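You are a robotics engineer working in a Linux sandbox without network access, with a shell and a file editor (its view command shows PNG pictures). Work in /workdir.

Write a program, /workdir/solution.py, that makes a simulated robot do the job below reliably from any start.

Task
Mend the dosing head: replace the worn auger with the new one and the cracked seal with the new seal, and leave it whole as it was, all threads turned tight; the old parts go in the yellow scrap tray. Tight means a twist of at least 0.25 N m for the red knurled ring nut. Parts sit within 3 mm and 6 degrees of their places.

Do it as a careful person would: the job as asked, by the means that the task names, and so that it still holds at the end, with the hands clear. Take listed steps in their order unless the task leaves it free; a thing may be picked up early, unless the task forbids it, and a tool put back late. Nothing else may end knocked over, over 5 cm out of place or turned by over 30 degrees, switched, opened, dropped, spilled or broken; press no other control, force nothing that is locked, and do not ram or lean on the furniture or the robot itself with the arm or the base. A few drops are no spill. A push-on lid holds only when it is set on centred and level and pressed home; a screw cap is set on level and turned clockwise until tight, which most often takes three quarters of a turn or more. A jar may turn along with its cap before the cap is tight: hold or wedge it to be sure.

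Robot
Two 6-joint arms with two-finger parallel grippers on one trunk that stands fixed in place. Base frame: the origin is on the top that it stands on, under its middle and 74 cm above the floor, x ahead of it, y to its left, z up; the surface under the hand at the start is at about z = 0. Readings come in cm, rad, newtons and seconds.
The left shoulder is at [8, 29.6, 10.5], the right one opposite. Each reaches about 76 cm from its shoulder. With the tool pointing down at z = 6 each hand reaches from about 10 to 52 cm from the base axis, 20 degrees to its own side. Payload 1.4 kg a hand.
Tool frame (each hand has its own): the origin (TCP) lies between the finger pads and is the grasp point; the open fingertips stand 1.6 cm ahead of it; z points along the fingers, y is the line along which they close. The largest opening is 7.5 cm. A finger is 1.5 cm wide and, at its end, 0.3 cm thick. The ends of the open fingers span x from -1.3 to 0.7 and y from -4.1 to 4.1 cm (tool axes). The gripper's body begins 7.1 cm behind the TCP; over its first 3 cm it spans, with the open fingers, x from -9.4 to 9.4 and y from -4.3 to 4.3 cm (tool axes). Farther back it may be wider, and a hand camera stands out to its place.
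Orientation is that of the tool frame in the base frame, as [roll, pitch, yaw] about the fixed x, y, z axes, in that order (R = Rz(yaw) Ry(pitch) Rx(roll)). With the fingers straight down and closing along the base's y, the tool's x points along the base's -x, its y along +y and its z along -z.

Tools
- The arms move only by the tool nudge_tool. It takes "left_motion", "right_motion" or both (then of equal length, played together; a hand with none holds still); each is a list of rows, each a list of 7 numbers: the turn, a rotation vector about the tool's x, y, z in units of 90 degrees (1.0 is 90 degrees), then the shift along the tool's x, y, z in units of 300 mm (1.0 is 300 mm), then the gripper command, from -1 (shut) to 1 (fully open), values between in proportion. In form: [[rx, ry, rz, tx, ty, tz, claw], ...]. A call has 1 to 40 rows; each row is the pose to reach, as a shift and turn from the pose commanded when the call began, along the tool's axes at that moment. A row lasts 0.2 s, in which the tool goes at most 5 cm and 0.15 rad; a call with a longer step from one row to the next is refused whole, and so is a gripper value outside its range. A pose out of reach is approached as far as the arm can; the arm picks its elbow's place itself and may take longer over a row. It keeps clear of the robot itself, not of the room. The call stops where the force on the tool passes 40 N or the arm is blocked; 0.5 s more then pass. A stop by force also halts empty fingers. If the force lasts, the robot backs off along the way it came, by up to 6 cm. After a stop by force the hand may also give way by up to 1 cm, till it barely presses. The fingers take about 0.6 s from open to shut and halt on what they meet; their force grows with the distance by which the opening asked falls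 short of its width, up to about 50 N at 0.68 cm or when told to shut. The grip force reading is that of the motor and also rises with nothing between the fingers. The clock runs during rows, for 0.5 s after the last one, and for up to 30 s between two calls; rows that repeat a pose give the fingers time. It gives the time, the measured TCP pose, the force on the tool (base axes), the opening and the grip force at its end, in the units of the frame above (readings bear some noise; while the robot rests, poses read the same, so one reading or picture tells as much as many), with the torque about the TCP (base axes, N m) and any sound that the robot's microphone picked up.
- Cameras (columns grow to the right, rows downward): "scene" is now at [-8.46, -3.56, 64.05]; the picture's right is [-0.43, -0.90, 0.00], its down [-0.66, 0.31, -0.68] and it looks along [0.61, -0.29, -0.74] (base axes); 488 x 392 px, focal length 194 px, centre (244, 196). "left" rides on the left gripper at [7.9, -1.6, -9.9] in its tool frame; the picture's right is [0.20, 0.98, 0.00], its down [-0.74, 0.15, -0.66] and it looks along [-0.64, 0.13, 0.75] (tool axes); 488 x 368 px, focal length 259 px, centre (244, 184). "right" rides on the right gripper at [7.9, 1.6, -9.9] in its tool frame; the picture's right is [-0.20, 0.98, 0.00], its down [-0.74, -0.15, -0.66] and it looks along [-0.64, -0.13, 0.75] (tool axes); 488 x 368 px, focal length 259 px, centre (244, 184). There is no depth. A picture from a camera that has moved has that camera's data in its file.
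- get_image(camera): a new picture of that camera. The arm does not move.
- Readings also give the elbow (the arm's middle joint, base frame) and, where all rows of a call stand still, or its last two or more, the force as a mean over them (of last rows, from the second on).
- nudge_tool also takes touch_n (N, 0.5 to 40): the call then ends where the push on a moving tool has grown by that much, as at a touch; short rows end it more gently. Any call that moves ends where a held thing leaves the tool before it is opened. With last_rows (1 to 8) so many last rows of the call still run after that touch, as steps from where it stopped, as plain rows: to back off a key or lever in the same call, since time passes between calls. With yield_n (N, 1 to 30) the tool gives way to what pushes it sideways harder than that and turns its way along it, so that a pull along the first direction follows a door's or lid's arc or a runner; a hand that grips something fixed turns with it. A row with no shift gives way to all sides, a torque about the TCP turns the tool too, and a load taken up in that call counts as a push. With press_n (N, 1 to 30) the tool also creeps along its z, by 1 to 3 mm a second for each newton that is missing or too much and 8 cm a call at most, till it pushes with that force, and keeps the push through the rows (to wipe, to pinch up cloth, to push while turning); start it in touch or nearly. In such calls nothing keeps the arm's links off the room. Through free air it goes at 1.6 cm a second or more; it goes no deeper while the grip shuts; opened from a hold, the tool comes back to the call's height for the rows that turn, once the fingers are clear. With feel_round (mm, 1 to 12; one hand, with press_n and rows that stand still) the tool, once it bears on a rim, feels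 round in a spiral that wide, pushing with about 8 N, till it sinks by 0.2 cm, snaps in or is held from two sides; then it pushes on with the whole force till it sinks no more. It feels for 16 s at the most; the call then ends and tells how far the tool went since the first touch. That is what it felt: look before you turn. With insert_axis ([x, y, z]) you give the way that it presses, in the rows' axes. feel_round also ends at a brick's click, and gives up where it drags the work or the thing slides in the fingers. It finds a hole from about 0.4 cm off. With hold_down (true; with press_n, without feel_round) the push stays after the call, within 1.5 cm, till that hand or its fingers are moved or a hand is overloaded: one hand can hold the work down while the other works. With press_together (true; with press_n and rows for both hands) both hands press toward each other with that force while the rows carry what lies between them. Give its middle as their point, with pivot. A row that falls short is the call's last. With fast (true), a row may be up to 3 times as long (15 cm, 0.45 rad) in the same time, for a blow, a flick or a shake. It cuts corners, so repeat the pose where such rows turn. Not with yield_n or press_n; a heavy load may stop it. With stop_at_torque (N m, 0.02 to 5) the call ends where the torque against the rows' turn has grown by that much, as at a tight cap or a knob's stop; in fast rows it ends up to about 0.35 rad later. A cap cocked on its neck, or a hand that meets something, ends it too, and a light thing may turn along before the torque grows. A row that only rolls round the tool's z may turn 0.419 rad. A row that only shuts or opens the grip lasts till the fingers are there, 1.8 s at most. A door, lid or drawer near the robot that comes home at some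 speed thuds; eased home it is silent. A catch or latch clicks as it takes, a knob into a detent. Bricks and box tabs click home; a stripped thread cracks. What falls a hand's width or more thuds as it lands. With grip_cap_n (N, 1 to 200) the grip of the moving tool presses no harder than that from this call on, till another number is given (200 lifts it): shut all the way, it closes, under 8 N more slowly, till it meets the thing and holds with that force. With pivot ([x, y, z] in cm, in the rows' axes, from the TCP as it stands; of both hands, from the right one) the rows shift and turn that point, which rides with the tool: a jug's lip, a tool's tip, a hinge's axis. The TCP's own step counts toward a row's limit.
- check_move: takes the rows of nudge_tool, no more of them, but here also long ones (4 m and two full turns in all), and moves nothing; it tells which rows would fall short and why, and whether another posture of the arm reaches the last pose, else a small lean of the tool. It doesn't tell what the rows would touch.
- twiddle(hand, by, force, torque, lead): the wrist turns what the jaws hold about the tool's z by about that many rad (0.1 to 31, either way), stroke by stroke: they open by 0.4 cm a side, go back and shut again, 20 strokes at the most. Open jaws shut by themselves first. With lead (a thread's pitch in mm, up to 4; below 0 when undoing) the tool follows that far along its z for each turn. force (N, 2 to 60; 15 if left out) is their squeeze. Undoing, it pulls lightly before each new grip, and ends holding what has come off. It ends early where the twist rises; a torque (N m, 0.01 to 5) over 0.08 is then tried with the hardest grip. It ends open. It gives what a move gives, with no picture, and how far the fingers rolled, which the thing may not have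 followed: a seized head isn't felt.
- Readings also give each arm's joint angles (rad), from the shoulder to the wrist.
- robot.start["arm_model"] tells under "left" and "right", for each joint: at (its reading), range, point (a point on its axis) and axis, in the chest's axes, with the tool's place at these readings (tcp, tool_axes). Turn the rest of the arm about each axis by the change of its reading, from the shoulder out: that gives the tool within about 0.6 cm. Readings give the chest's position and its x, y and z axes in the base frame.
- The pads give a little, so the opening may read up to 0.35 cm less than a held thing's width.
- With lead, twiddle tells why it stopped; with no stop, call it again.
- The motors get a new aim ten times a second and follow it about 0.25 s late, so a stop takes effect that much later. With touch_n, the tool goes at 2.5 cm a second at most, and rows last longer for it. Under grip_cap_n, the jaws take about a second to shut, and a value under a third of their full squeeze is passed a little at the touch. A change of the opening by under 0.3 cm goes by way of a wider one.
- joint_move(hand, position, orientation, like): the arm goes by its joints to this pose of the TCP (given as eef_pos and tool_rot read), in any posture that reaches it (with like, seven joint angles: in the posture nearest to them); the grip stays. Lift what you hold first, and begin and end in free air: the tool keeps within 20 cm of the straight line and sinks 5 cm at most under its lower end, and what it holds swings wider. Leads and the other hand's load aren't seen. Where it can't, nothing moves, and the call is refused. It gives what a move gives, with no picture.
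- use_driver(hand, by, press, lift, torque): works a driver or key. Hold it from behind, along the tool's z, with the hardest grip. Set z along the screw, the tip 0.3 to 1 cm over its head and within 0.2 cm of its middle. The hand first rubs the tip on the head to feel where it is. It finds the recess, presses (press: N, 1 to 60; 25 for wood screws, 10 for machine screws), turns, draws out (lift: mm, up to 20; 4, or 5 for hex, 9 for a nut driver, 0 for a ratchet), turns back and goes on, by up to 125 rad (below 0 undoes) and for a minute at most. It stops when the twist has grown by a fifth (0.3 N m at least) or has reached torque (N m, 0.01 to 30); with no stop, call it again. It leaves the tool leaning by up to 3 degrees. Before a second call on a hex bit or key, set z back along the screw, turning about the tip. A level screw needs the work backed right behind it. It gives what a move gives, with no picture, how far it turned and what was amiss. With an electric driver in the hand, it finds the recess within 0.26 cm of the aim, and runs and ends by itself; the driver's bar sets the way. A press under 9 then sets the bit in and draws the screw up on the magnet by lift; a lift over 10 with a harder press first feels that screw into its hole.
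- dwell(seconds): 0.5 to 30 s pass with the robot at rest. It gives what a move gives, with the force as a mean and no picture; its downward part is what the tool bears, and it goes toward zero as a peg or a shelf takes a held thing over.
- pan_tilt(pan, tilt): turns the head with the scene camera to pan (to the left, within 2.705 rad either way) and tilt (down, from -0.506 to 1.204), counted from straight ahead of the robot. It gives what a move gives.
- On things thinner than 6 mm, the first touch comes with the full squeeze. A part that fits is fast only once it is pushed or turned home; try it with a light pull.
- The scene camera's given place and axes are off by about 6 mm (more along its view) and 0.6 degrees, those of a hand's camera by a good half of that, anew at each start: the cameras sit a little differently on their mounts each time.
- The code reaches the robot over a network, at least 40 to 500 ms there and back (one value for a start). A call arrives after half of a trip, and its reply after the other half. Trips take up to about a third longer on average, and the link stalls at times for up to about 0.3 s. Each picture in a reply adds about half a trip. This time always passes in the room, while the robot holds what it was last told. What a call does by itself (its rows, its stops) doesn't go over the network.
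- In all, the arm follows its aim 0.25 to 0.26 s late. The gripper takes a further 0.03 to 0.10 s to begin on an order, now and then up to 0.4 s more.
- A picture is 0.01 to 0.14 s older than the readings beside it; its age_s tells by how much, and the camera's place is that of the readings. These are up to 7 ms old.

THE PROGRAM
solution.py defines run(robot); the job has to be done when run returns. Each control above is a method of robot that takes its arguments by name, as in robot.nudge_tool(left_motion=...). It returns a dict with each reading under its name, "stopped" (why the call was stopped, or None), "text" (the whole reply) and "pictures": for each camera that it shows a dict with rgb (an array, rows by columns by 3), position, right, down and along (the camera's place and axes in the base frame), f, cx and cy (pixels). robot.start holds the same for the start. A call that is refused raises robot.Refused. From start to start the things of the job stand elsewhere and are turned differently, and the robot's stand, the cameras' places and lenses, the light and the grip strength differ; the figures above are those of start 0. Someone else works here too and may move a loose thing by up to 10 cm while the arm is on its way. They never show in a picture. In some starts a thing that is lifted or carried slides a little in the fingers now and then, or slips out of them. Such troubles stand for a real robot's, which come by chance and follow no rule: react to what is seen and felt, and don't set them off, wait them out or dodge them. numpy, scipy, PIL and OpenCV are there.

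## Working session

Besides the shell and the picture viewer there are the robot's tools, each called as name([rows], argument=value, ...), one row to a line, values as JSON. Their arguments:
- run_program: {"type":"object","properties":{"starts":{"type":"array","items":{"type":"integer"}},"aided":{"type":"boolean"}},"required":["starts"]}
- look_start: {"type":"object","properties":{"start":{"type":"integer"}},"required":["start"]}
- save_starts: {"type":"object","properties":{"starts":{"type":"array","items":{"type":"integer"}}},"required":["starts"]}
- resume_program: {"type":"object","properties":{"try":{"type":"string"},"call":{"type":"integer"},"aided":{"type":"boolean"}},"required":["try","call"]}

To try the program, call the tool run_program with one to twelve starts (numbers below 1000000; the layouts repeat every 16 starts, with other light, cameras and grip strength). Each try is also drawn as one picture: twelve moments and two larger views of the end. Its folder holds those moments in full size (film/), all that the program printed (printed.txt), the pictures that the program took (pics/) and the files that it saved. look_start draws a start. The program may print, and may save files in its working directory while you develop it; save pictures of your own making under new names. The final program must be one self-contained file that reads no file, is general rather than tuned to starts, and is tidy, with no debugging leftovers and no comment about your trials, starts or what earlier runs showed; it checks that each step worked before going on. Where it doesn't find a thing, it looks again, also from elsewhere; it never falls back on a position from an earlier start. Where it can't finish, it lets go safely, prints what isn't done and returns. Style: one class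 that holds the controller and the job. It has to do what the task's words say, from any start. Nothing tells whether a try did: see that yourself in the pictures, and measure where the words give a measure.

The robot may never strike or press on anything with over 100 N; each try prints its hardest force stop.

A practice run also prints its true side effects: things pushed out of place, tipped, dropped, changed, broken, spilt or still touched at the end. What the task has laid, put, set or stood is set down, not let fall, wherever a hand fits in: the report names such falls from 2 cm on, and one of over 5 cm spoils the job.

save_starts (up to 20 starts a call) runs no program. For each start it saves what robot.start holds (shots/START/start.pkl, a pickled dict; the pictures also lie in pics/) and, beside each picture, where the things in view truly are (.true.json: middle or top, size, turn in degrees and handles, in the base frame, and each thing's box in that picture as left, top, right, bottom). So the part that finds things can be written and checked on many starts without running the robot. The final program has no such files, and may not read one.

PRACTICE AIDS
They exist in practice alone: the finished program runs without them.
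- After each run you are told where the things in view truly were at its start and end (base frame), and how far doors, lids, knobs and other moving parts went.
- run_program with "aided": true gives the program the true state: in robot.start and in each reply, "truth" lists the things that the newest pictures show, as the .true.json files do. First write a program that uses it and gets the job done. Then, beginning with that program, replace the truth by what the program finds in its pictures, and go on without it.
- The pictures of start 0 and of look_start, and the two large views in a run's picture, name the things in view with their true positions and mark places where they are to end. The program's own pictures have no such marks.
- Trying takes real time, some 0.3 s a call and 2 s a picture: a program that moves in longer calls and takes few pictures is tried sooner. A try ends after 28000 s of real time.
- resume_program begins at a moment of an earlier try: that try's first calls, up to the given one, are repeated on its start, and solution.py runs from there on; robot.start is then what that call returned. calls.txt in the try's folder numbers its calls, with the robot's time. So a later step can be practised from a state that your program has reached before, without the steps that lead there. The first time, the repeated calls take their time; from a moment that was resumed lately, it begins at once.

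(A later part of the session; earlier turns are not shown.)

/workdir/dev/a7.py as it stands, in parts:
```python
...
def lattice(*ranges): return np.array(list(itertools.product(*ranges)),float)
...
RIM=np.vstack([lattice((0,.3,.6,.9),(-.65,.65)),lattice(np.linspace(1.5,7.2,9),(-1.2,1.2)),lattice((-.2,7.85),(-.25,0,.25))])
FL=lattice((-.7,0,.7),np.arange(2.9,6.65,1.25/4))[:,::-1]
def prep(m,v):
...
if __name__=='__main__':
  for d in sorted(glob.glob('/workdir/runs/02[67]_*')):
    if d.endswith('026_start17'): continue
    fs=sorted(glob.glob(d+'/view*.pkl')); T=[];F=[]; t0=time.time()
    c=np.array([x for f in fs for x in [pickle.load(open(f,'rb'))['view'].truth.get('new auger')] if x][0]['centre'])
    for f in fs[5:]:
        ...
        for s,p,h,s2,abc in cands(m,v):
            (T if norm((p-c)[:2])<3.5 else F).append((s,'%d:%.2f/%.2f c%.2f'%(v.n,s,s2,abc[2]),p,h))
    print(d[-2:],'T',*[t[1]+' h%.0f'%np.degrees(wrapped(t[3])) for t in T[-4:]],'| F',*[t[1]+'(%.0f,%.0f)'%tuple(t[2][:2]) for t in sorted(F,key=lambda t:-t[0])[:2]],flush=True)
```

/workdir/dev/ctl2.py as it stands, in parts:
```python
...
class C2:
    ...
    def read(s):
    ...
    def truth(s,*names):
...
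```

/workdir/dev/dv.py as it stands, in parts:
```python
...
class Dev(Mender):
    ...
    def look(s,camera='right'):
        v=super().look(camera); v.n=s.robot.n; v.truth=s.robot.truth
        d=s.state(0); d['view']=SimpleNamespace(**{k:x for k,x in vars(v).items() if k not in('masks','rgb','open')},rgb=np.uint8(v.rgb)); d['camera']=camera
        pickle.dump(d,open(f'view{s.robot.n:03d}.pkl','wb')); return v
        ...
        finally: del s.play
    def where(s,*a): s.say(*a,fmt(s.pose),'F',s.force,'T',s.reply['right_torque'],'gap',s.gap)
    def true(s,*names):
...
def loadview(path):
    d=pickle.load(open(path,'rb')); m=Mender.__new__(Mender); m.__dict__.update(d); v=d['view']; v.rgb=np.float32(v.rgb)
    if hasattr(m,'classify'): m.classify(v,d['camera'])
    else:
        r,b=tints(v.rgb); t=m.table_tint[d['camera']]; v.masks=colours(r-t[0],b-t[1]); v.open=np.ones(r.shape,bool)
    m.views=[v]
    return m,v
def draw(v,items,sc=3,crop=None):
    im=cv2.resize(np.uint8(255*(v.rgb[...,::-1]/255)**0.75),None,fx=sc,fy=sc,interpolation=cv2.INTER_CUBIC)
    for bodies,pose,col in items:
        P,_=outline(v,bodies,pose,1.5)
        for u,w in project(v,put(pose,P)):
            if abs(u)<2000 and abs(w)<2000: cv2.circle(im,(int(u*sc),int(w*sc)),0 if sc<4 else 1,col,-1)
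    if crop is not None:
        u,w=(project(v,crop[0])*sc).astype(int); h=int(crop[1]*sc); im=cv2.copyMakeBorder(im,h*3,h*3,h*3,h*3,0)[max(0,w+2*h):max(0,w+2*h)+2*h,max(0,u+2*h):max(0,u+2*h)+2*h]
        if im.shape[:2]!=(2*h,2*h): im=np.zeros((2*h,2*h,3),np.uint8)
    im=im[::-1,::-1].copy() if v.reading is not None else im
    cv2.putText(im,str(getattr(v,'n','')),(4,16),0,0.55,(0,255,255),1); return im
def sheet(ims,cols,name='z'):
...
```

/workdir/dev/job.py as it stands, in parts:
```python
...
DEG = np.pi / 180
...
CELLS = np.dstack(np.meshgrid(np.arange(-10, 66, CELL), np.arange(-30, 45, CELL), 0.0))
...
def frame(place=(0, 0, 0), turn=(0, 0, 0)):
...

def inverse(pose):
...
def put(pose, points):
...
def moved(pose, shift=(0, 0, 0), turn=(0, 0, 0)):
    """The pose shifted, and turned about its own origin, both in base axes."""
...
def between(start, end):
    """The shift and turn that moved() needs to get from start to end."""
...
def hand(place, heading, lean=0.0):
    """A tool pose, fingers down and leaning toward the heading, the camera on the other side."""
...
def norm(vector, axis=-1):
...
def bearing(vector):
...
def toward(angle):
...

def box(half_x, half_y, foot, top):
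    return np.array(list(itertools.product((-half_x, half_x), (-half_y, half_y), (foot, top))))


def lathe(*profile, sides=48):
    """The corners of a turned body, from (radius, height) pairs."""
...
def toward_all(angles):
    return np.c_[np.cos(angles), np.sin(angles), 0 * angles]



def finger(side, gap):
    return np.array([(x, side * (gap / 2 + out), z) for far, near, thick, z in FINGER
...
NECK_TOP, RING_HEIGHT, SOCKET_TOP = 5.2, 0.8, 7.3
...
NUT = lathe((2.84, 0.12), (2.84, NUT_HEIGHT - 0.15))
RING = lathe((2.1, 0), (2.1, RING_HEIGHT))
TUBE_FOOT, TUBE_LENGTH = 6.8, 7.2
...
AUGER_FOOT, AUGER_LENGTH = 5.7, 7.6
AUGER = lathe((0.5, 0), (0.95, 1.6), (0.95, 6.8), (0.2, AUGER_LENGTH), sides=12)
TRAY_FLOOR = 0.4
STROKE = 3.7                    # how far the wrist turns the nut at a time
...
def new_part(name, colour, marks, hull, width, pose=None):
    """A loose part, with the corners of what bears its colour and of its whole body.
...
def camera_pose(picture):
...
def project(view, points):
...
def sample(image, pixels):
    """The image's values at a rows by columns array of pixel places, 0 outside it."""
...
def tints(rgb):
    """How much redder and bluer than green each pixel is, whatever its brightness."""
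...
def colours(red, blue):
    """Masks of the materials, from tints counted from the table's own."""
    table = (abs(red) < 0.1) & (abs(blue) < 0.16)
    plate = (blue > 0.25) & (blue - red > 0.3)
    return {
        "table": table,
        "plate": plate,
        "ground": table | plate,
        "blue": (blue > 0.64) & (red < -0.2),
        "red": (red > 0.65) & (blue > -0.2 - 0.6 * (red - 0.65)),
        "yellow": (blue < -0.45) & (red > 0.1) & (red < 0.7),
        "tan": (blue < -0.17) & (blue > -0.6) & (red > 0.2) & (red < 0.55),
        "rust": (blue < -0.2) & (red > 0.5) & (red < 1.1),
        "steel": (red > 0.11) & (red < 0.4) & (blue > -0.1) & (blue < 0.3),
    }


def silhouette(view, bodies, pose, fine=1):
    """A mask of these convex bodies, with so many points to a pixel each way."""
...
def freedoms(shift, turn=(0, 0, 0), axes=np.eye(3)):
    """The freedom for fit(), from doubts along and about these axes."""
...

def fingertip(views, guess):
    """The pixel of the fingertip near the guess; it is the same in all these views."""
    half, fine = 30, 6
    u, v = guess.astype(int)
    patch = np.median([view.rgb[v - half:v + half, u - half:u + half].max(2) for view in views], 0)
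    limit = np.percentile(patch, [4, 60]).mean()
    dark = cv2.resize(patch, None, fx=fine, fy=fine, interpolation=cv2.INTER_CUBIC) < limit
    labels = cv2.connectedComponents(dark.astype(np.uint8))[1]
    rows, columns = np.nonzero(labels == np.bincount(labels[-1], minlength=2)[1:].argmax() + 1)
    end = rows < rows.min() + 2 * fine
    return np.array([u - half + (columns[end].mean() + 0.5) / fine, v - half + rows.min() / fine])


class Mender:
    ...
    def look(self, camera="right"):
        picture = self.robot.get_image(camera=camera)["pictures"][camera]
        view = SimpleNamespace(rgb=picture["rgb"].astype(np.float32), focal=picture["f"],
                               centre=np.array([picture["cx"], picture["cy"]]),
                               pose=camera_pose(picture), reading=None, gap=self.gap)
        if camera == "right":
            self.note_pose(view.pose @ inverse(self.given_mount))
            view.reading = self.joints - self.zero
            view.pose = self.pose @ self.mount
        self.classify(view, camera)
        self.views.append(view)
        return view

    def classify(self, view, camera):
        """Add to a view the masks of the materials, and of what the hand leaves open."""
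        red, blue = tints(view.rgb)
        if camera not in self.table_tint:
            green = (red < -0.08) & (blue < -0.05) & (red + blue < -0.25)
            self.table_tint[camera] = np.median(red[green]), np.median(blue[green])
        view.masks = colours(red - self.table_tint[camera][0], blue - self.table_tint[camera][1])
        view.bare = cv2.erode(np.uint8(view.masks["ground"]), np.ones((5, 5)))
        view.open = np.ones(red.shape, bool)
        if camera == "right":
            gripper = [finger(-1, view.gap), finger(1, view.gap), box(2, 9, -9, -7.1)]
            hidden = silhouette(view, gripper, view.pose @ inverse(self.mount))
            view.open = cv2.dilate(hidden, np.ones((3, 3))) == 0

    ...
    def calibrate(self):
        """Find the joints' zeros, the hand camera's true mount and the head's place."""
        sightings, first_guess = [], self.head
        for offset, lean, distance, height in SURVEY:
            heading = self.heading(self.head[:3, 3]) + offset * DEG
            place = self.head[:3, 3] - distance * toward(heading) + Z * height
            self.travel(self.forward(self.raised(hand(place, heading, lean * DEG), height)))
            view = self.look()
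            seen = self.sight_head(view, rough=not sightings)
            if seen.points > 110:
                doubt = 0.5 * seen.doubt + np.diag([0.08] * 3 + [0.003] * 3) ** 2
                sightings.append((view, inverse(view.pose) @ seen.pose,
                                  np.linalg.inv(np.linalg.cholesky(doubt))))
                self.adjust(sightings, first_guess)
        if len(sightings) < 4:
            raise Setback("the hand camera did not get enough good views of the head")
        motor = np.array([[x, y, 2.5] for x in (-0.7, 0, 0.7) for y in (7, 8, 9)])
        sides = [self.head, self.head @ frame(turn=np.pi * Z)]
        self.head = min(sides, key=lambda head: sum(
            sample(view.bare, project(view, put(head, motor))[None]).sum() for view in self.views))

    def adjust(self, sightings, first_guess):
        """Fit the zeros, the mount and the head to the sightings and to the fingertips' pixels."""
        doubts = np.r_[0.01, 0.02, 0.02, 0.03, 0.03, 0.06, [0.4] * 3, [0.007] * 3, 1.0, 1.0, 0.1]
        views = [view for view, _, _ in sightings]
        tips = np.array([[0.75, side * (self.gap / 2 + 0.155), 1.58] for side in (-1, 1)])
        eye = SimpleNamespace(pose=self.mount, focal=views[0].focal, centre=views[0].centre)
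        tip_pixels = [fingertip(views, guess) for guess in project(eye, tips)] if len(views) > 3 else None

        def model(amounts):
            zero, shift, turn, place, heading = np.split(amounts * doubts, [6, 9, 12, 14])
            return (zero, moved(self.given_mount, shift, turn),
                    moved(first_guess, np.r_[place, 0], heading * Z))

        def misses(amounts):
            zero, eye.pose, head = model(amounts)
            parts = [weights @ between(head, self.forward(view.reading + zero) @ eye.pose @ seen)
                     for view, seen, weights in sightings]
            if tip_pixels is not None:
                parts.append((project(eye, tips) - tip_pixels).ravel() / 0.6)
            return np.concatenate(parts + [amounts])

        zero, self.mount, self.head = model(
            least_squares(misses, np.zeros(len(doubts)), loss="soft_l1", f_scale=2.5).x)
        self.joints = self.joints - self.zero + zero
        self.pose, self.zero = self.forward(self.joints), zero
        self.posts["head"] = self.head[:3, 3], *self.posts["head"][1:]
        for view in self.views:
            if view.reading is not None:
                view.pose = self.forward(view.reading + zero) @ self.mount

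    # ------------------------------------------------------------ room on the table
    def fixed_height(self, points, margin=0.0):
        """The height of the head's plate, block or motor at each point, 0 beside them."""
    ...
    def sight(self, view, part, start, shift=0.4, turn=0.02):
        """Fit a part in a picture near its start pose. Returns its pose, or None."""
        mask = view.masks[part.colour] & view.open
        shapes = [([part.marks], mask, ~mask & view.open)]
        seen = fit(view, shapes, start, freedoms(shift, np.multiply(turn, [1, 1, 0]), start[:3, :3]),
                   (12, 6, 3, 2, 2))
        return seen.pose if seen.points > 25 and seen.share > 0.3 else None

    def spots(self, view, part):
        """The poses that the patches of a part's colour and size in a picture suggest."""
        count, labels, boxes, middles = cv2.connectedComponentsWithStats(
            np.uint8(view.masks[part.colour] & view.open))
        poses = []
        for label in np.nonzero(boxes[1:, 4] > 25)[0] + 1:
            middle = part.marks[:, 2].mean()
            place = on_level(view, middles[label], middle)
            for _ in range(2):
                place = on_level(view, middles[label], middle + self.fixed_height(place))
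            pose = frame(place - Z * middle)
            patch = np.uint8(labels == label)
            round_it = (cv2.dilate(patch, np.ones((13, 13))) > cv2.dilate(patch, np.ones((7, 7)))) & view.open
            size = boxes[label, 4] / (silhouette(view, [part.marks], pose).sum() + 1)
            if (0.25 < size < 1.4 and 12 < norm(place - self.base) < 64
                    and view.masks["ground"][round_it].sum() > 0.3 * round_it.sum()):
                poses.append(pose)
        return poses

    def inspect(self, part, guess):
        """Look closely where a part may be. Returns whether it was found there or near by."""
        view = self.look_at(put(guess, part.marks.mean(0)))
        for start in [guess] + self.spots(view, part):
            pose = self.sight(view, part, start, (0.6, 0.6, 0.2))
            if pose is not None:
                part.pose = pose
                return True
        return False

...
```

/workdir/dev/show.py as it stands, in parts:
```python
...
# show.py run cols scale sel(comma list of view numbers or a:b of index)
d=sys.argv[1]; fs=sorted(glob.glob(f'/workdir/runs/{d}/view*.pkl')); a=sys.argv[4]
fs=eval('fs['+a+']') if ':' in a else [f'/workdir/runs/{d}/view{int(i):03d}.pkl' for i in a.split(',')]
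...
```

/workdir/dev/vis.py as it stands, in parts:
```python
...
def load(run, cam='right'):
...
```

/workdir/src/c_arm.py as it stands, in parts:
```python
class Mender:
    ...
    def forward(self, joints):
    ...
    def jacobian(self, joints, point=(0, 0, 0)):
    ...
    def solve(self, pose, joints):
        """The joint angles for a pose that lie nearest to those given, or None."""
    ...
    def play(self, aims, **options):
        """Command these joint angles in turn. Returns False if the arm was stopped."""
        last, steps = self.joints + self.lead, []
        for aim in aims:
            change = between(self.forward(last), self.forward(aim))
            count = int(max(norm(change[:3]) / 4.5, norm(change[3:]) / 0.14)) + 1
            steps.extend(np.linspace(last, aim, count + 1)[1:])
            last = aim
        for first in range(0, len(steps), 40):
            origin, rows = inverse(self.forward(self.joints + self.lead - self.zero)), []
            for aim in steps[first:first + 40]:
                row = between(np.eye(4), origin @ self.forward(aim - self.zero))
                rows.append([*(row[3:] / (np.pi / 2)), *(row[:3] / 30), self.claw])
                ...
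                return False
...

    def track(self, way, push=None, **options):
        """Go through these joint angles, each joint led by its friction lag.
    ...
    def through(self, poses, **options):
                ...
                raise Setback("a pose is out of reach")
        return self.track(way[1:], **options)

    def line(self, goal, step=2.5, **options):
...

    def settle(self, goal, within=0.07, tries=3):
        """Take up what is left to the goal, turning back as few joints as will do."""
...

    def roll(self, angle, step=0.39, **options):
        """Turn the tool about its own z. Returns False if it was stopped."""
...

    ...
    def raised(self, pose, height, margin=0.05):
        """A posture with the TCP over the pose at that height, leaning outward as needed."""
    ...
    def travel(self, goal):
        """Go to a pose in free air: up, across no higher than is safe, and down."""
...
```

```bash
cd /workdir/dev; sed -i 's/np.arange(2.9,6.65,1.25\/4)/2.9+np.arange(12)*1.25\/4/' a7.py; time python a7.py
```

```text
16 T 19:0.73/0.68 c0.00 h-4 25:0.60/0.57 c0.00 h178 27:0.85/0.74 c0.10 h-3 29:0.69/0.58 c0.09 h-7 | F 27:0.76/0.71 c0.03(67,-36) 19:0.72/0.67 c0.03(66,-36)
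18 T 23:0.92/0.75 c0.11 h-142 27:0.95/0.79 c0.09 h-143 29:0.60/0.46 c0.00 h40 | F 21:0.75/0.71 c0.05(69,-25) 13:0.68/0.59 c0.01(68,-25)
19 T 17:0.88/0.84 c0.14 h174 21:0.97/0.81 c0.19 h175 27:0.88/0.76 c0.19 h174 29:0.93/0.78 c0.09 h175 | F 21:0.75/0.69 c0.04(61,-19) 29:0.73/0.69 c0.05(62,-19)
20 T 11:0.56/0.51 c0.00 h-169 13:0.69/0.69 c0.08 h24 27:0.82/0.73 c0.12 h24 29:0.76/0.67 c0.00 h19 | F 21:0.76/0.72 c0.06(66,-24) 19:0.73/0.69 c0.03(65,-24)
21 T 19:0.89/0.75 c0.11 h-147 25:0.80/0.70 c0.14 h-147 27:0.85/0.71 c0.07 h-147 29:0.84/0.69 c0.10 h-149 | F 21:0.78/0.71 c0.06(59,-23) 19:0.75/0.70 c0.04(58,-23)
22 T 17:0.85/0.68 c0.08 h42 25:0.81/0.66 c0.14 h41 27:0.96/0.80 c0.08 h41 29:0.95/0.81 c0.13 h40 | F 21:0.76/0.73 c0.08(65,-24) 19:0.74/0.70 c0.06(65,-24)
23 T 17:0.93/0.79 c0.07 h31 25:0.75/0.68 c0.11 h32 27:0.97/0.83 c0.10 h31 29:0.93/0.78 c0.09 h30 | F 21:0.73/0.68 c0.03(62,-21) 19:0.69/0.66 c0.01(61,-21)
17 T 17:0.92/0.78 c0.07 h106 25:0.74/0.62 c0.00 h107 27:0.95/0.78 c0.00 h106 29:0.95/0.78 c0.10 h107 | F 21:0.78/0.72 c0.04(65,-22) 19:0.73/0.69 c0.03(65,-23)
24 T 23:0.63/0.54 c0.00 h174 25:0.76/0.65 c0.01 h175 27:0.89/0.77 c0.08 h178 29:0.87/0.78 c0.08 h178 | F 21:0.76/0.71 c0.06(61,-23) 27:0.75/0.70 c0.05(61,-23)
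25 T 17:0.82/0.69 c0.15 h60 21:0.84/0.72 c0.12 h58 27:0.96/0.79 c0.11 h60 29:0.95/0.79 c0.09 h59 | F 21:0.76/0.70 c0.04(66,-24) 19:0.74/0.69 c0.00(66,-24)
26 T 19:0.68/0.53 c0.11 h-143 25:0.59/0.54 c0.08 h-149 27:0.70/0.54 c0.04 h-144 29:0.68/0.63 c0.07 h-146 | F 21:0.75/0.68 c0.04(68,-21) 19:0.72/0.66 c0.01(67,-21)
27 T 23:0.49/0.42 c0.06 h-172 25:0.81/0.68 c0.00 h-168 27:0.88/0.71 c0.09 h-167 29:0.90/0.75 c0.11 h-167 | F 21:0.76/0.70 c0.01(68,-22) 13:0.74/0.62 c0.01(67,-22)
28 T 15:0.84/0.76 c0.09 h126 23:0.72/0.64 c0.11 h126 27:0.65/0.56 c0.16 h126 29:0.69/0.57 c0.14 h128 | F 13:0.67/0.61 c0.00(65,-26) 21:0.66/0.66 c0.04(64,-24)
29 T 13:0.68/0.60 c0.17 h47 17:0.85/0.77 c0.07 h48 26:0.96/0.82 c0.05 h47 28:0.96/0.83 c0.07 h46 | F 21:0.75/0.72 c0.05(65,-23) 19:0.73/0.69 c0.04(65,-23)
30 T 23:0.55/0.54 c0.00 h-176 25:0.50/0.50 c0.00 h-177 27:0.73/0.72 c0.04 h6 29:0.73/0.66 c0.05 h-1 | F 21:0.74/0.69 c0.03(61,-18) 27:0.70/0.69 c0.03(62,-18)
31 T 17:0.93/0.77 c0.05 h98 25:0.85/0.72 c0.07 h99 27:0.96/0.82 c0.04 h98 29:0.98/0.79 c0.09 h98 | F 19:0.72/0.68 c0.02(63,-28) 23:0.69/0.61 c0.02(63,-28)
real	2m28.240s
user	2m21.638s
sys	0m3.031s
```

```bash
cd /workdir; python - <<'E'
def sub(p,*pairs):
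    s=open('src/'+p).read()
    for a,b in zip(pairs[::2],pairs[1::2]):
        assert s.count(a)==1,(p,a,s.count(a)); s=s.replace(a,b)
    open('src/'+p,'w').write(s)
def cut(p,a,b,new):
    s=open('src/'+p).read(); i=s.index(a); j=s.index(b,i) if b else len(s); open('src/'+p,'w').write(s[:i]+new+s[j:])
open('dev/ed.py','w').write('''def sub(p,*pairs):
    s=open('/workdir/src/'+p).read()
    for a,b in zip(pairs[::2],pairs[1::2]):
        assert s.count(a)==1,(p,a,s.count(a)); s=s.replace(a,b)
    open('/workdir/src/'+p,'w').write(s)
def cut(p,a,b,new):
    s=open('/workdir/src/'+p).read(); i=s.index(a); j=s.index(b,i) if b else len(s); open('/workdir/src/'+p,'w').write(s[:i]+new+s[j:])
''')
sub('a_base.py','''def box(half_x, half_y, foot, top):
    return np.array(list(itertools.product((-half_x, half_x), (-half_y, half_y), (foot, top))))
''','''def lattice(*values):
    return np.array(list(itertools.product(*values)), float)


def box(half_x, half_y, foot, top):
    return lattice((-half_x, half_x), (-half_y, half_y), (foot, top))
''','''0 * angles]



def finger''','''0 * angles]


def finger''')
sub('a_parts.py','RING = lathe((2.1, 0), (2.1, RING_HEIGHT))','RING = lathe((2.0, 0), (2.1, 0.1), (2.1, RING_HEIGHT - 0.1), (2.0, RING_HEIGHT))',
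'TRAY_FLOOR = 0.4','''AUGER_RADIUS, AUGER_GRIP = 0.95, 4.6
# Places just within and just beyond the auger's outline, along its axis and across it
AUGER_CORE = np.vstack([lattice(np.linspace(0.15, 7.0, 18), (-0.22, 0.22)),
                        lattice((1.8, 2.0, 2.2), (-0.6, 0.6)), lattice((0.15, 7.4), (-0.05, 0.05))])
AUGER_RIM = np.vstack([lattice((0, 0.3, 0.6, 0.9), (-0.65, 0.65)),
                       lattice(np.linspace(1.5, 7.2, 9), (-1.2, 1.2)),
                       lattice((-0.15, 7.75), (-0.2, 0, 0.2))])
TRAY_FLOOR = 0.4''')
sub('b_pic.py','''    table = (abs(red) < 0.1) & (abs(blue) < 0.16)
    plate = (blue > 0.25) & (blue - red > 0.3)
    return {
        "table": table,
        "plate": plate,
        "ground": table | plate,
''','''    return {
        "table": (abs(red) < 0.1) & (abs(blue) < 0.16),
        "plate": (blue > 0.25) & (blue - red > 0.3),
''','"steel": (red > 0.11) & (red < 0.4) & (blue > -0.1) & (blue < 0.3),','"steel": (red > 0.09) & (red < 0.48) & (blue > -0.15) & (blue < 0.42),',
'def fingertip(','''def likeness(view, colour, middles, axes):
    """How much the picture looks like an auger, for each of these middles and axes."""
    across = np.cross(axes, middles - view.pose[:3, 3])
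    across /= norm(across)[:, None]

    def share(mask, marks):
        along = axes[:, None] * (marks[:, :1] - AUGER_LENGTH / 2)
        pixels = project(view, middles[:, None] + along + across[:, None] * marks[:, 1:])
        return sample(cv2.blur(np.float32(mask), (3, 3)), pixels).mean(1)

    return share(view.masks[colour] & view.open, AUGER_CORE) ** 2 * share(view.ground, AUGER_RIM)


def fit_auger(view, colour, start, freedom):
    """The likeness and pose of the auger that suits a picture best, with three freedoms."""
    middle, amounts = start @ frame(Z * AUGER_LENGTH / 2), np.zeros(3)
    for step in (1, 0.5, 0.25, 0.15, 0.1):
        trials = amounts + step * lattice(*[range(-3, 4)] * 3)
        shifts, turns = np.split(trials @ freedom.T, 2, axis=1)
        scores = likeness(view, colour, middle[:3, 3] + shifts,
                          Rotation.from_rotvec(turns).apply(middle[:3, 2]))
        amounts = np.average(trials, 0, np.exp(100 * scores - norm(trials) ** 2 / 2))
    return scores.max(), moved(middle, *np.split(freedom @ amounts, 2)) @ inverse(start) @ frame() @ start @ frame(-Z * AUGER_LENGTH / 2)


def lying(middle, heading):
    """The pose of an auger that lies with its tip toward the heading."""
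    return frame(middle, heading * Z) @ frame(-X * AUGER_LENGTH / 2, Y * np.pi / 2)


def fingertip(''')
sub('b_pic.py',' @ inverse(start) @ frame() @ start @ frame(-Z',' @ frame(-Z')
sub('c_arm.py','''            change = between(self.forward(last), self.forward(aim))
            count = int(max(norm(change[:3]) / 4.5, norm(change[3:]) / 0.14)) + 1
            steps.extend(np.linspace(last, aim, count + 1)[1:])
''','''            speeds = [self.jacobian(joints)[1] @ (aim - last) for joints in np.linspace(last, aim, 3)]
            count = int((norm(np.reshape(speeds, (3, 2, 3))) / [4.5, 0.135]).max()) + 1
            steps.extend(np.linspace(last, aim, count + 1)[1:])
''','''        return self.track(way[1:], **options)
''','''        return self.track(way[1:], **options) and norm((self.pose - poses[-1])[:3, 3]) < 1
''')
cut('c_arm.py','    def settle(','    def roll(','''    def settle(self, goal, point=(0, 0, 0), within=0.1, tries=3):
        """Run up to the goal with every joint, as for a descent, till a point of the tool is over its own."""
        joints = self.solve(goal, self.joints)
        sense = np.where(self.solve(moved(goal, -Z), joints) > joints - 0.002, 1, -1)
        for _ in range(tries):
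            if norm((put(self.pose, point) - put(goal, point)) * [1, 1, 0.5]) < within:
                return
            self.track([joints - sense * back for back in (0.024, 0.024, 0.018, 0.012, 0.006, 0)])

''')
sub('d_see.py','''pose=camera_pose(picture), reading=None, gap=self.gap)''','''pose=camera_pose(picture), camera=camera, gap=self.gap)''',
'self.classify(view, camera)\n','self.classify(view)\n',
'''    def classify(self, view, camera):
        """Add to a view the masks of the materials, and of what the hand leaves open."""
        red, blue = tints(view.rgb)
''','''    def classify(self, view):
        """Add to a view the masks of the materials, of the ground and of what the hand leaves open."""
        camera, (red, blue) = view.camera, tints(view.rgb)
''','''        view.bare = cv2.erode(np.uint8(view.masks["ground"]), np.ones((5, 5)))
''','''        view.ground = view.masks["table"].copy()
        if self.head is not None:
            on_plate = silhouette(view, [box(7.9, 6.4, 0, 0.8)], self.head) > 0
            view.ground |= on_plate & (red < self.table_tint[camera][0] + 0.05)
        view.bare = cv2.erode(np.uint8(view.ground), np.ones((5, 5)))
''','''            if view.reading is not None:
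                view.pose = self.forward(view.reading + zero) @ self.mount
''','''            if view.camera == "right":
                view.pose = self.forward(view.reading + zero) @ self.mount
''','''        motor = np.array([[x, y, 2.5] for x in (-0.7, 0, 0.7) for y in (7, 8, 9)])
''','''        for view in self.views:
            self.classify(view)
        motor = lattice((-0.7, 0, 0.7), (7, 8, 9), [2.5])
''','''            self.travel(self.forward(self.raised(hand(place, heading, lean * DEG), height)))
''','''            joints = self.raised(hand(place, heading, lean * DEG), height)
            if joints is None:
                continue
            self.travel(self.forward(joints))
''')
sub('e_find.py','view.masks["ground"][round_it]','view.ground[round_it]',
'''        mask = view.masks[part.colour] & view.open
        shapes = [([part.marks], mask, ~mask & view.open)]
''','''        if part.marks is AUGER:
            middle, heading = put(start, Z * AUGER_LENGTH / 2), bearing(start[:3, 2])
            score, pose = max((fit_auger(view, part.colour, lying(middle, heading + flip),
                                         freedoms(0.4, 0.1)[:, [0, 1, 5]]) for flip in (0, np.pi)),
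                              key=lambda seen: seen[0])
            return pose if score > 0.5 else None
        mask = view.masks[part.colour] & view.open
        shapes = [([part.marks], mask, ~mask & view.open)]
''','''        """The poses that the patches of a part's colour and size in a picture suggest."""
''','''        """The poses that the patches of a part's colour and size in a picture suggest."""
        if part.marks is AUGER:
            return self.auger_spots(view, part)
''','''    def inspect(''','''    def auger_spots(self, view, part):
        places = (CELLS + self.base)[::2, ::2]
        places = places + Z * (AUGER_RADIUS + self.fixed_height(places))[..., None]
        pixels = project(view, places)
        places = places[(sample(view.masks[part.colour] & view.open, pixels) > 0.5) & (places[..., 2] < 2)
                        & (sample(cv2.blur(np.float32(view.ground), (31, 31)), pixels) > 0.2)]
        if len(places) == 0:
            return []
        headings = np.arange(0, 360, 12) * DEG
        scores = np.array([likeness(view, part.colour, places, np.tile(toward(heading), (len(places), 1)))
                           for heading in headings])
        heading, place = np.unravel_index(scores.argmax(), scores.shape)
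        pose = self.sight(view, part, lying(places[place], headings[heading]))
        return [] if pose is None else [pose]

    def inspect(''')
s=open('dev/dv.py').read()
i=s.index('    def settle(s'); j=s.index('    def where')
s=s[:i]+s[j:]
s=s.replace('''    if hasattr(m,'classify'): m.classify(v,d['camera'])
    else:
        r,b=tints(v.rgb); t=m.table_tint[d['camera']]; v.masks=colours(r-t[0],b-t[1]); v.open=np.ones(r.shape,bool)
''','''    v.camera=d['camera']; m.classify(v)
''').replace("v.reading is not None","v.camera=='right'").replace("('masks','rgb','open')","('masks','rgb','open','ground','bare')")
open('dev/dv.py','w').write(s)
E
sed -i "s/v.reading is not None/v.camera=='right'/" dev/show.py; sh dev/build.sh; cd dev; cat > a8.py <<'E'
from dv import *
part=new_part('new auger','steel',AUGER,AUGER,1.8)
import job
for d in sorted(glob.glob('/workdir/runs/02[67]_*')):
    if d.endswith('026_start17'): continue
    fs=sorted(glob.glob(d+'/view*.pkl')); T=[];F=[]
    c=np.array([x for f in fs for x in [pickle.load(open(f,'rb'))['view'].truth.get('new auger')] if x][0]['centre'])
    for f in fs[5:]:
        m,v=loadview(f)
        for p in m.spots(v,part):
            mid=put(p,Z*3.8); s=likeness(v,'steel',mid[None],p[None,:3,2])[0]
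            (T if norm((mid-c)[:2])<3.5 else F).append('%d:%.2f(%.1f,%.1f,%.0f)'%(v.n,s,*mid[:2],np.degrees(bearing(p[:3,2]))))
    print(d[-2:],len(T),*T[-3:],'| F',*F[:3],flush=True)
E
time python a8.py
```

```text
16 7 25:0.61(60.4,-36.9,176) 27:0.89(61.4,-37.0,-3) 29:0.78(60.9,-36.4,-10) | F 11:0.51(42.4,-30.9,36) 15:0.52(39.0,-10.7,85)
18 3 23:0.93(29.4,-32.0,-142) 27:0.91(29.8,-31.6,-143) 29:0.70(30.1,-31.4,-143) | F 11:0.56(47.3,-29.9,127) 13:0.50(46.6,-30.2,130) 15:0.53(31.5,-2.9,-85)
19 6 21:0.92(48.9,-15.8,177) 27:0.90(49.2,-15.9,173) 29:0.90(49.2,-15.7,176) | F 13:0.52(47.6,-29.9,130) 19:0.55(52.0,-30.2,44) 23:0.54(49.7,-31.1,-30)
20 6 23:0.63(58.1,-31.9,24) 27:0.90(58.8,-32.3,25) 29:0.81(59.0,-32.0,20) | F 15:0.59(31.2,-1.7,99)
21 5 25:0.88(52.7,-36.8,-147) 27:0.91(53.4,-37.0,-149) 29:0.88(53.7,-36.7,-149) | F 11:0.52(46.5,-29.3,-81) 13:0.52(45.6,-29.3,89) 15:0.55(31.6,-1.6,-88)
22 4 25:0.89(43.9,-40.9,41) 27:0.94(43.8,-41.1,41) 29:0.95(44.1,-41.0,41) | F 11:0.57(49.7,-29.5,124) 13:0.53(48.5,-30.0,130) 23:0.54(48.6,-30.1,146)
23 4 25:0.90(40.0,-42.1,31) 27:0.94(39.9,-42.3,32) 29:0.95(40.2,-42.2,32) | F 11:0.57(48.1,-29.5,124) 13:0.54(47.4,-29.8,130) 15:0.52(27.1,3.6,104)
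17 6 25:0.78(37.8,-30.9,107) 27:0.93(37.6,-31.1,106) 29:0.95(37.7,-31.0,108) | F 15:0.64(30.5,-2.4,-87) 23:0.50(45.0,-26.7,48)
24 6 25:0.80(57.5,-31.0,176) 27:0.87(58.5,-31.2,178) 29:0.87(58.6,-31.1,-180) | F 11:0.70(61.4,-30.8,177) 15:0.56(32.3,-3.9,-81)
25 6 21:0.86(47.8,-16.9,58) 27:0.96(47.9,-17.1,60) 29:0.97(47.8,-17.0,60) | F 13:0.51(48.1,-29.9,131) 23:0.52(49.9,-31.1,-30)
26 4 19:0.63(53.2,-38.4,-146) 27:0.65(53.5,-38.1,-145) 29:0.69(53.7,-37.7,-145) | F 13:0.50(52.0,-33.4,-36) 15:0.63(32.0,1.5,97) 25:0.51(46.4,-36.8,120)
27 6 25:0.83(53.0,-36.8,-168) 27:0.87(54.3,-37.2,-167) 29:0.89(54.7,-36.9,-165) | F 15:0.70(31.9,-2.7,-86)
28 4 23:0.70(31.6,-26.8,125) 27:0.62(31.9,-26.4,125) 29:0.66(32.0,-26.6,131) | F 11:0.52(55.0,-26.9,-59) 15:0.67(32.8,-3.8,91) 19:0.59(51.6,-31.0,45)
29 4 17:0.92(44.2,-38.0,47) 26:0.94(44.1,-37.9,48) 28:0.95(44.4,-37.6,47) | F 11:0.56(47.5,-30.3,126) 15:0.59(27.0,3.7,99)
30 6 25:0.59(59.3,-32.0,2) 27:0.83(60.1,-32.2,3) 29:0.85(60.2,-32.0,-1) | F 11:0.79(62.0,-31.5,2) 15:0.56(33.4,-1.4,-83) 23:0.64(48.2,-29.0,-44)
31 5 25:0.89(39.7,-33.8,100) 27:0.95(39.9,-34.0,97) 29:0.96(40.2,-33.9,99) | F 11:0.56(47.6,-29.9,123) 15:0.59(27.0,3.6,100)
real	0m51.512s
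user	0m50.739s
sys	0m0.668s
```

```bash
cd /workdir/dev; cat > a9.py <<'E'
from dv import *
part=new_part('new auger','steel',AUGER,AUGER,1.8)
def ripple(v,p):
    mid=put(p,Z*3.8); ac=np.cross(p[:3,2],mid-v.pose[:3,3]); ac/=norm(ac)
    P=put(p,Z*np.arange(2.2,7,0.3)[:,None])[None]+np.linspace(-.6,.6,5)[:,None,None]*ac
    L=np.log(sample(cv2.blur(v.rgb.mean(2),(2,2)),project(v,P))+6); return np.median(abs(np.diff(L,axis=1)).mean(0))
out=[]
for d in sorted(glob.glob('/workdir/runs/02[67]_*')):
    if d.endswith('026_start17'): continue
    fs=sorted(glob.glob(d+'/view*.pkl')); T=[];F=[]
    c=np.array([x for f in fs for x in [pickle.load(open(f,'rb'))['view'].truth.get('new auger')] if x][0]['centre'])
    for f in fs[5:]:
        m,v=loadview(f)
        for p in m.spots(v,part):
            mid=put(p,Z*3.8); s=likeness(v,'steel',mid[None],p[None,:3,2])[0]; r=ripple(v,p); ok=norm((mid-c)[:2])<4.5
            (T if ok else F).append('%d:%.2f/%.2f'%(v.n,s,r))
            if not ok and r>.05 and s>.55: out.append(draw(v,[([AUGER],p,(0,255,255))],2,(mid,50)))
    print(d[-2:],*T,'| F',*F,flush=True)
sheet(out[:14],7)
E
time python a9.py
```

```text
16 13:0.67/0.11 17:0.68/0.07 19:0.76/0.12 23:0.54/0.12 25:0.61/0.11 27:0.89/0.17 29:0.78/0.19 | F 11:0.51/0.03 15:0.52/0.00
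18 23:0.93/0.27 27:0.91/0.15 29:0.70/0.18 | F 11:0.56/0.03 13:0.50/0.04 15:0.53/0.01 19:0.56/0.00
19 11:0.67/0.18 15:0.90/0.25 17:0.89/0.20 21:0.92/0.27 27:0.90/0.22 29:0.90/0.29 | F 13:0.52/0.04 19:0.55/0.00 23:0.54/0.05
20 11:0.63/0.12 13:0.81/0.18 19:0.87/0.14 23:0.63/0.13 27:0.90/0.19 29:0.81/0.20 | F 15:0.59/0.00
21 17:0.87/0.18 19:0.92/0.16 25:0.88/0.17 27:0.91/0.16 29:0.88/0.22 | F 11:0.52/0.08 13:0.52/0.05 15:0.55/0.01 23:0.49/0.05
22 17:0.92/0.13 25:0.89/0.18 27:0.94/0.14 29:0.95/0.19 | F 11:0.57/0.04 13:0.53/0.06 23:0.54/0.05
23 17:0.95/0.10 25:0.90/0.12 27:0.94/0.12 29:0.95/0.17 | F 11:0.57/0.03 13:0.54/0.03 15:0.52/0.00 23:0.52/0.04
17 11:0.77/0.18 13:0.94/0.13 17:0.94/0.23 25:0.78/0.15 27:0.93/0.13 29:0.95/0.16 | F 15:0.64/0.01 23:0.50/0.03
24 11:0.70/0.05 13:0.74/0.11 19:0.87/0.12 23:0.67/0.08 25:0.80/0.09 27:0.87/0.17 29:0.87/0.18 | F 15:0.56/0.01
25 11:0.81/0.19 15:0.85/0.25 17:0.89/0.20 21:0.86/0.23 27:0.96/0.20 29:0.97/0.27 | F 13:0.51/0.07 23:0.52/0.05
26 17:0.56/0.05 19:0.63/0.06 27:0.65/0.15 29:0.69/0.22 | F 13:0.50/0.01 15:0.63/0.00 25:0.51/0.04
27 17:0.78/0.11 19:0.89/0.17 23:0.61/0.10 25:0.83/0.13 27:0.87/0.17 29:0.89/0.18 | F 15:0.70/0.01
28 13:0.65/0.23 23:0.70/0.16 27:0.62/0.33 29:0.66/0.30 | F 11:0.52/0.02 15:0.67/0.01 19:0.59/0.01
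29 13:0.73/0.21 17:0.92/0.10 26:0.94/0.12 28:0.95/0.20 | F 11:0.56/0.03 15:0.59/0.01
30 13:0.80/0.14 17:0.66/0.10 19:0.82/0.10 25:0.59/0.10 27:0.83/0.13 29:0.85/0.15 | F 11:0.79/0.09 15:0.56/0.01 23:0.64/0.02
31 13:0.98/0.19 17:0.91/0.17 25:0.89/0.27 27:0.95/0.14 29:0.96/0.18 | F 11:0.56/0.04 15:0.59/0.00
real	0m52.451s
user	0m52.067s
sys	0m0.532s
```

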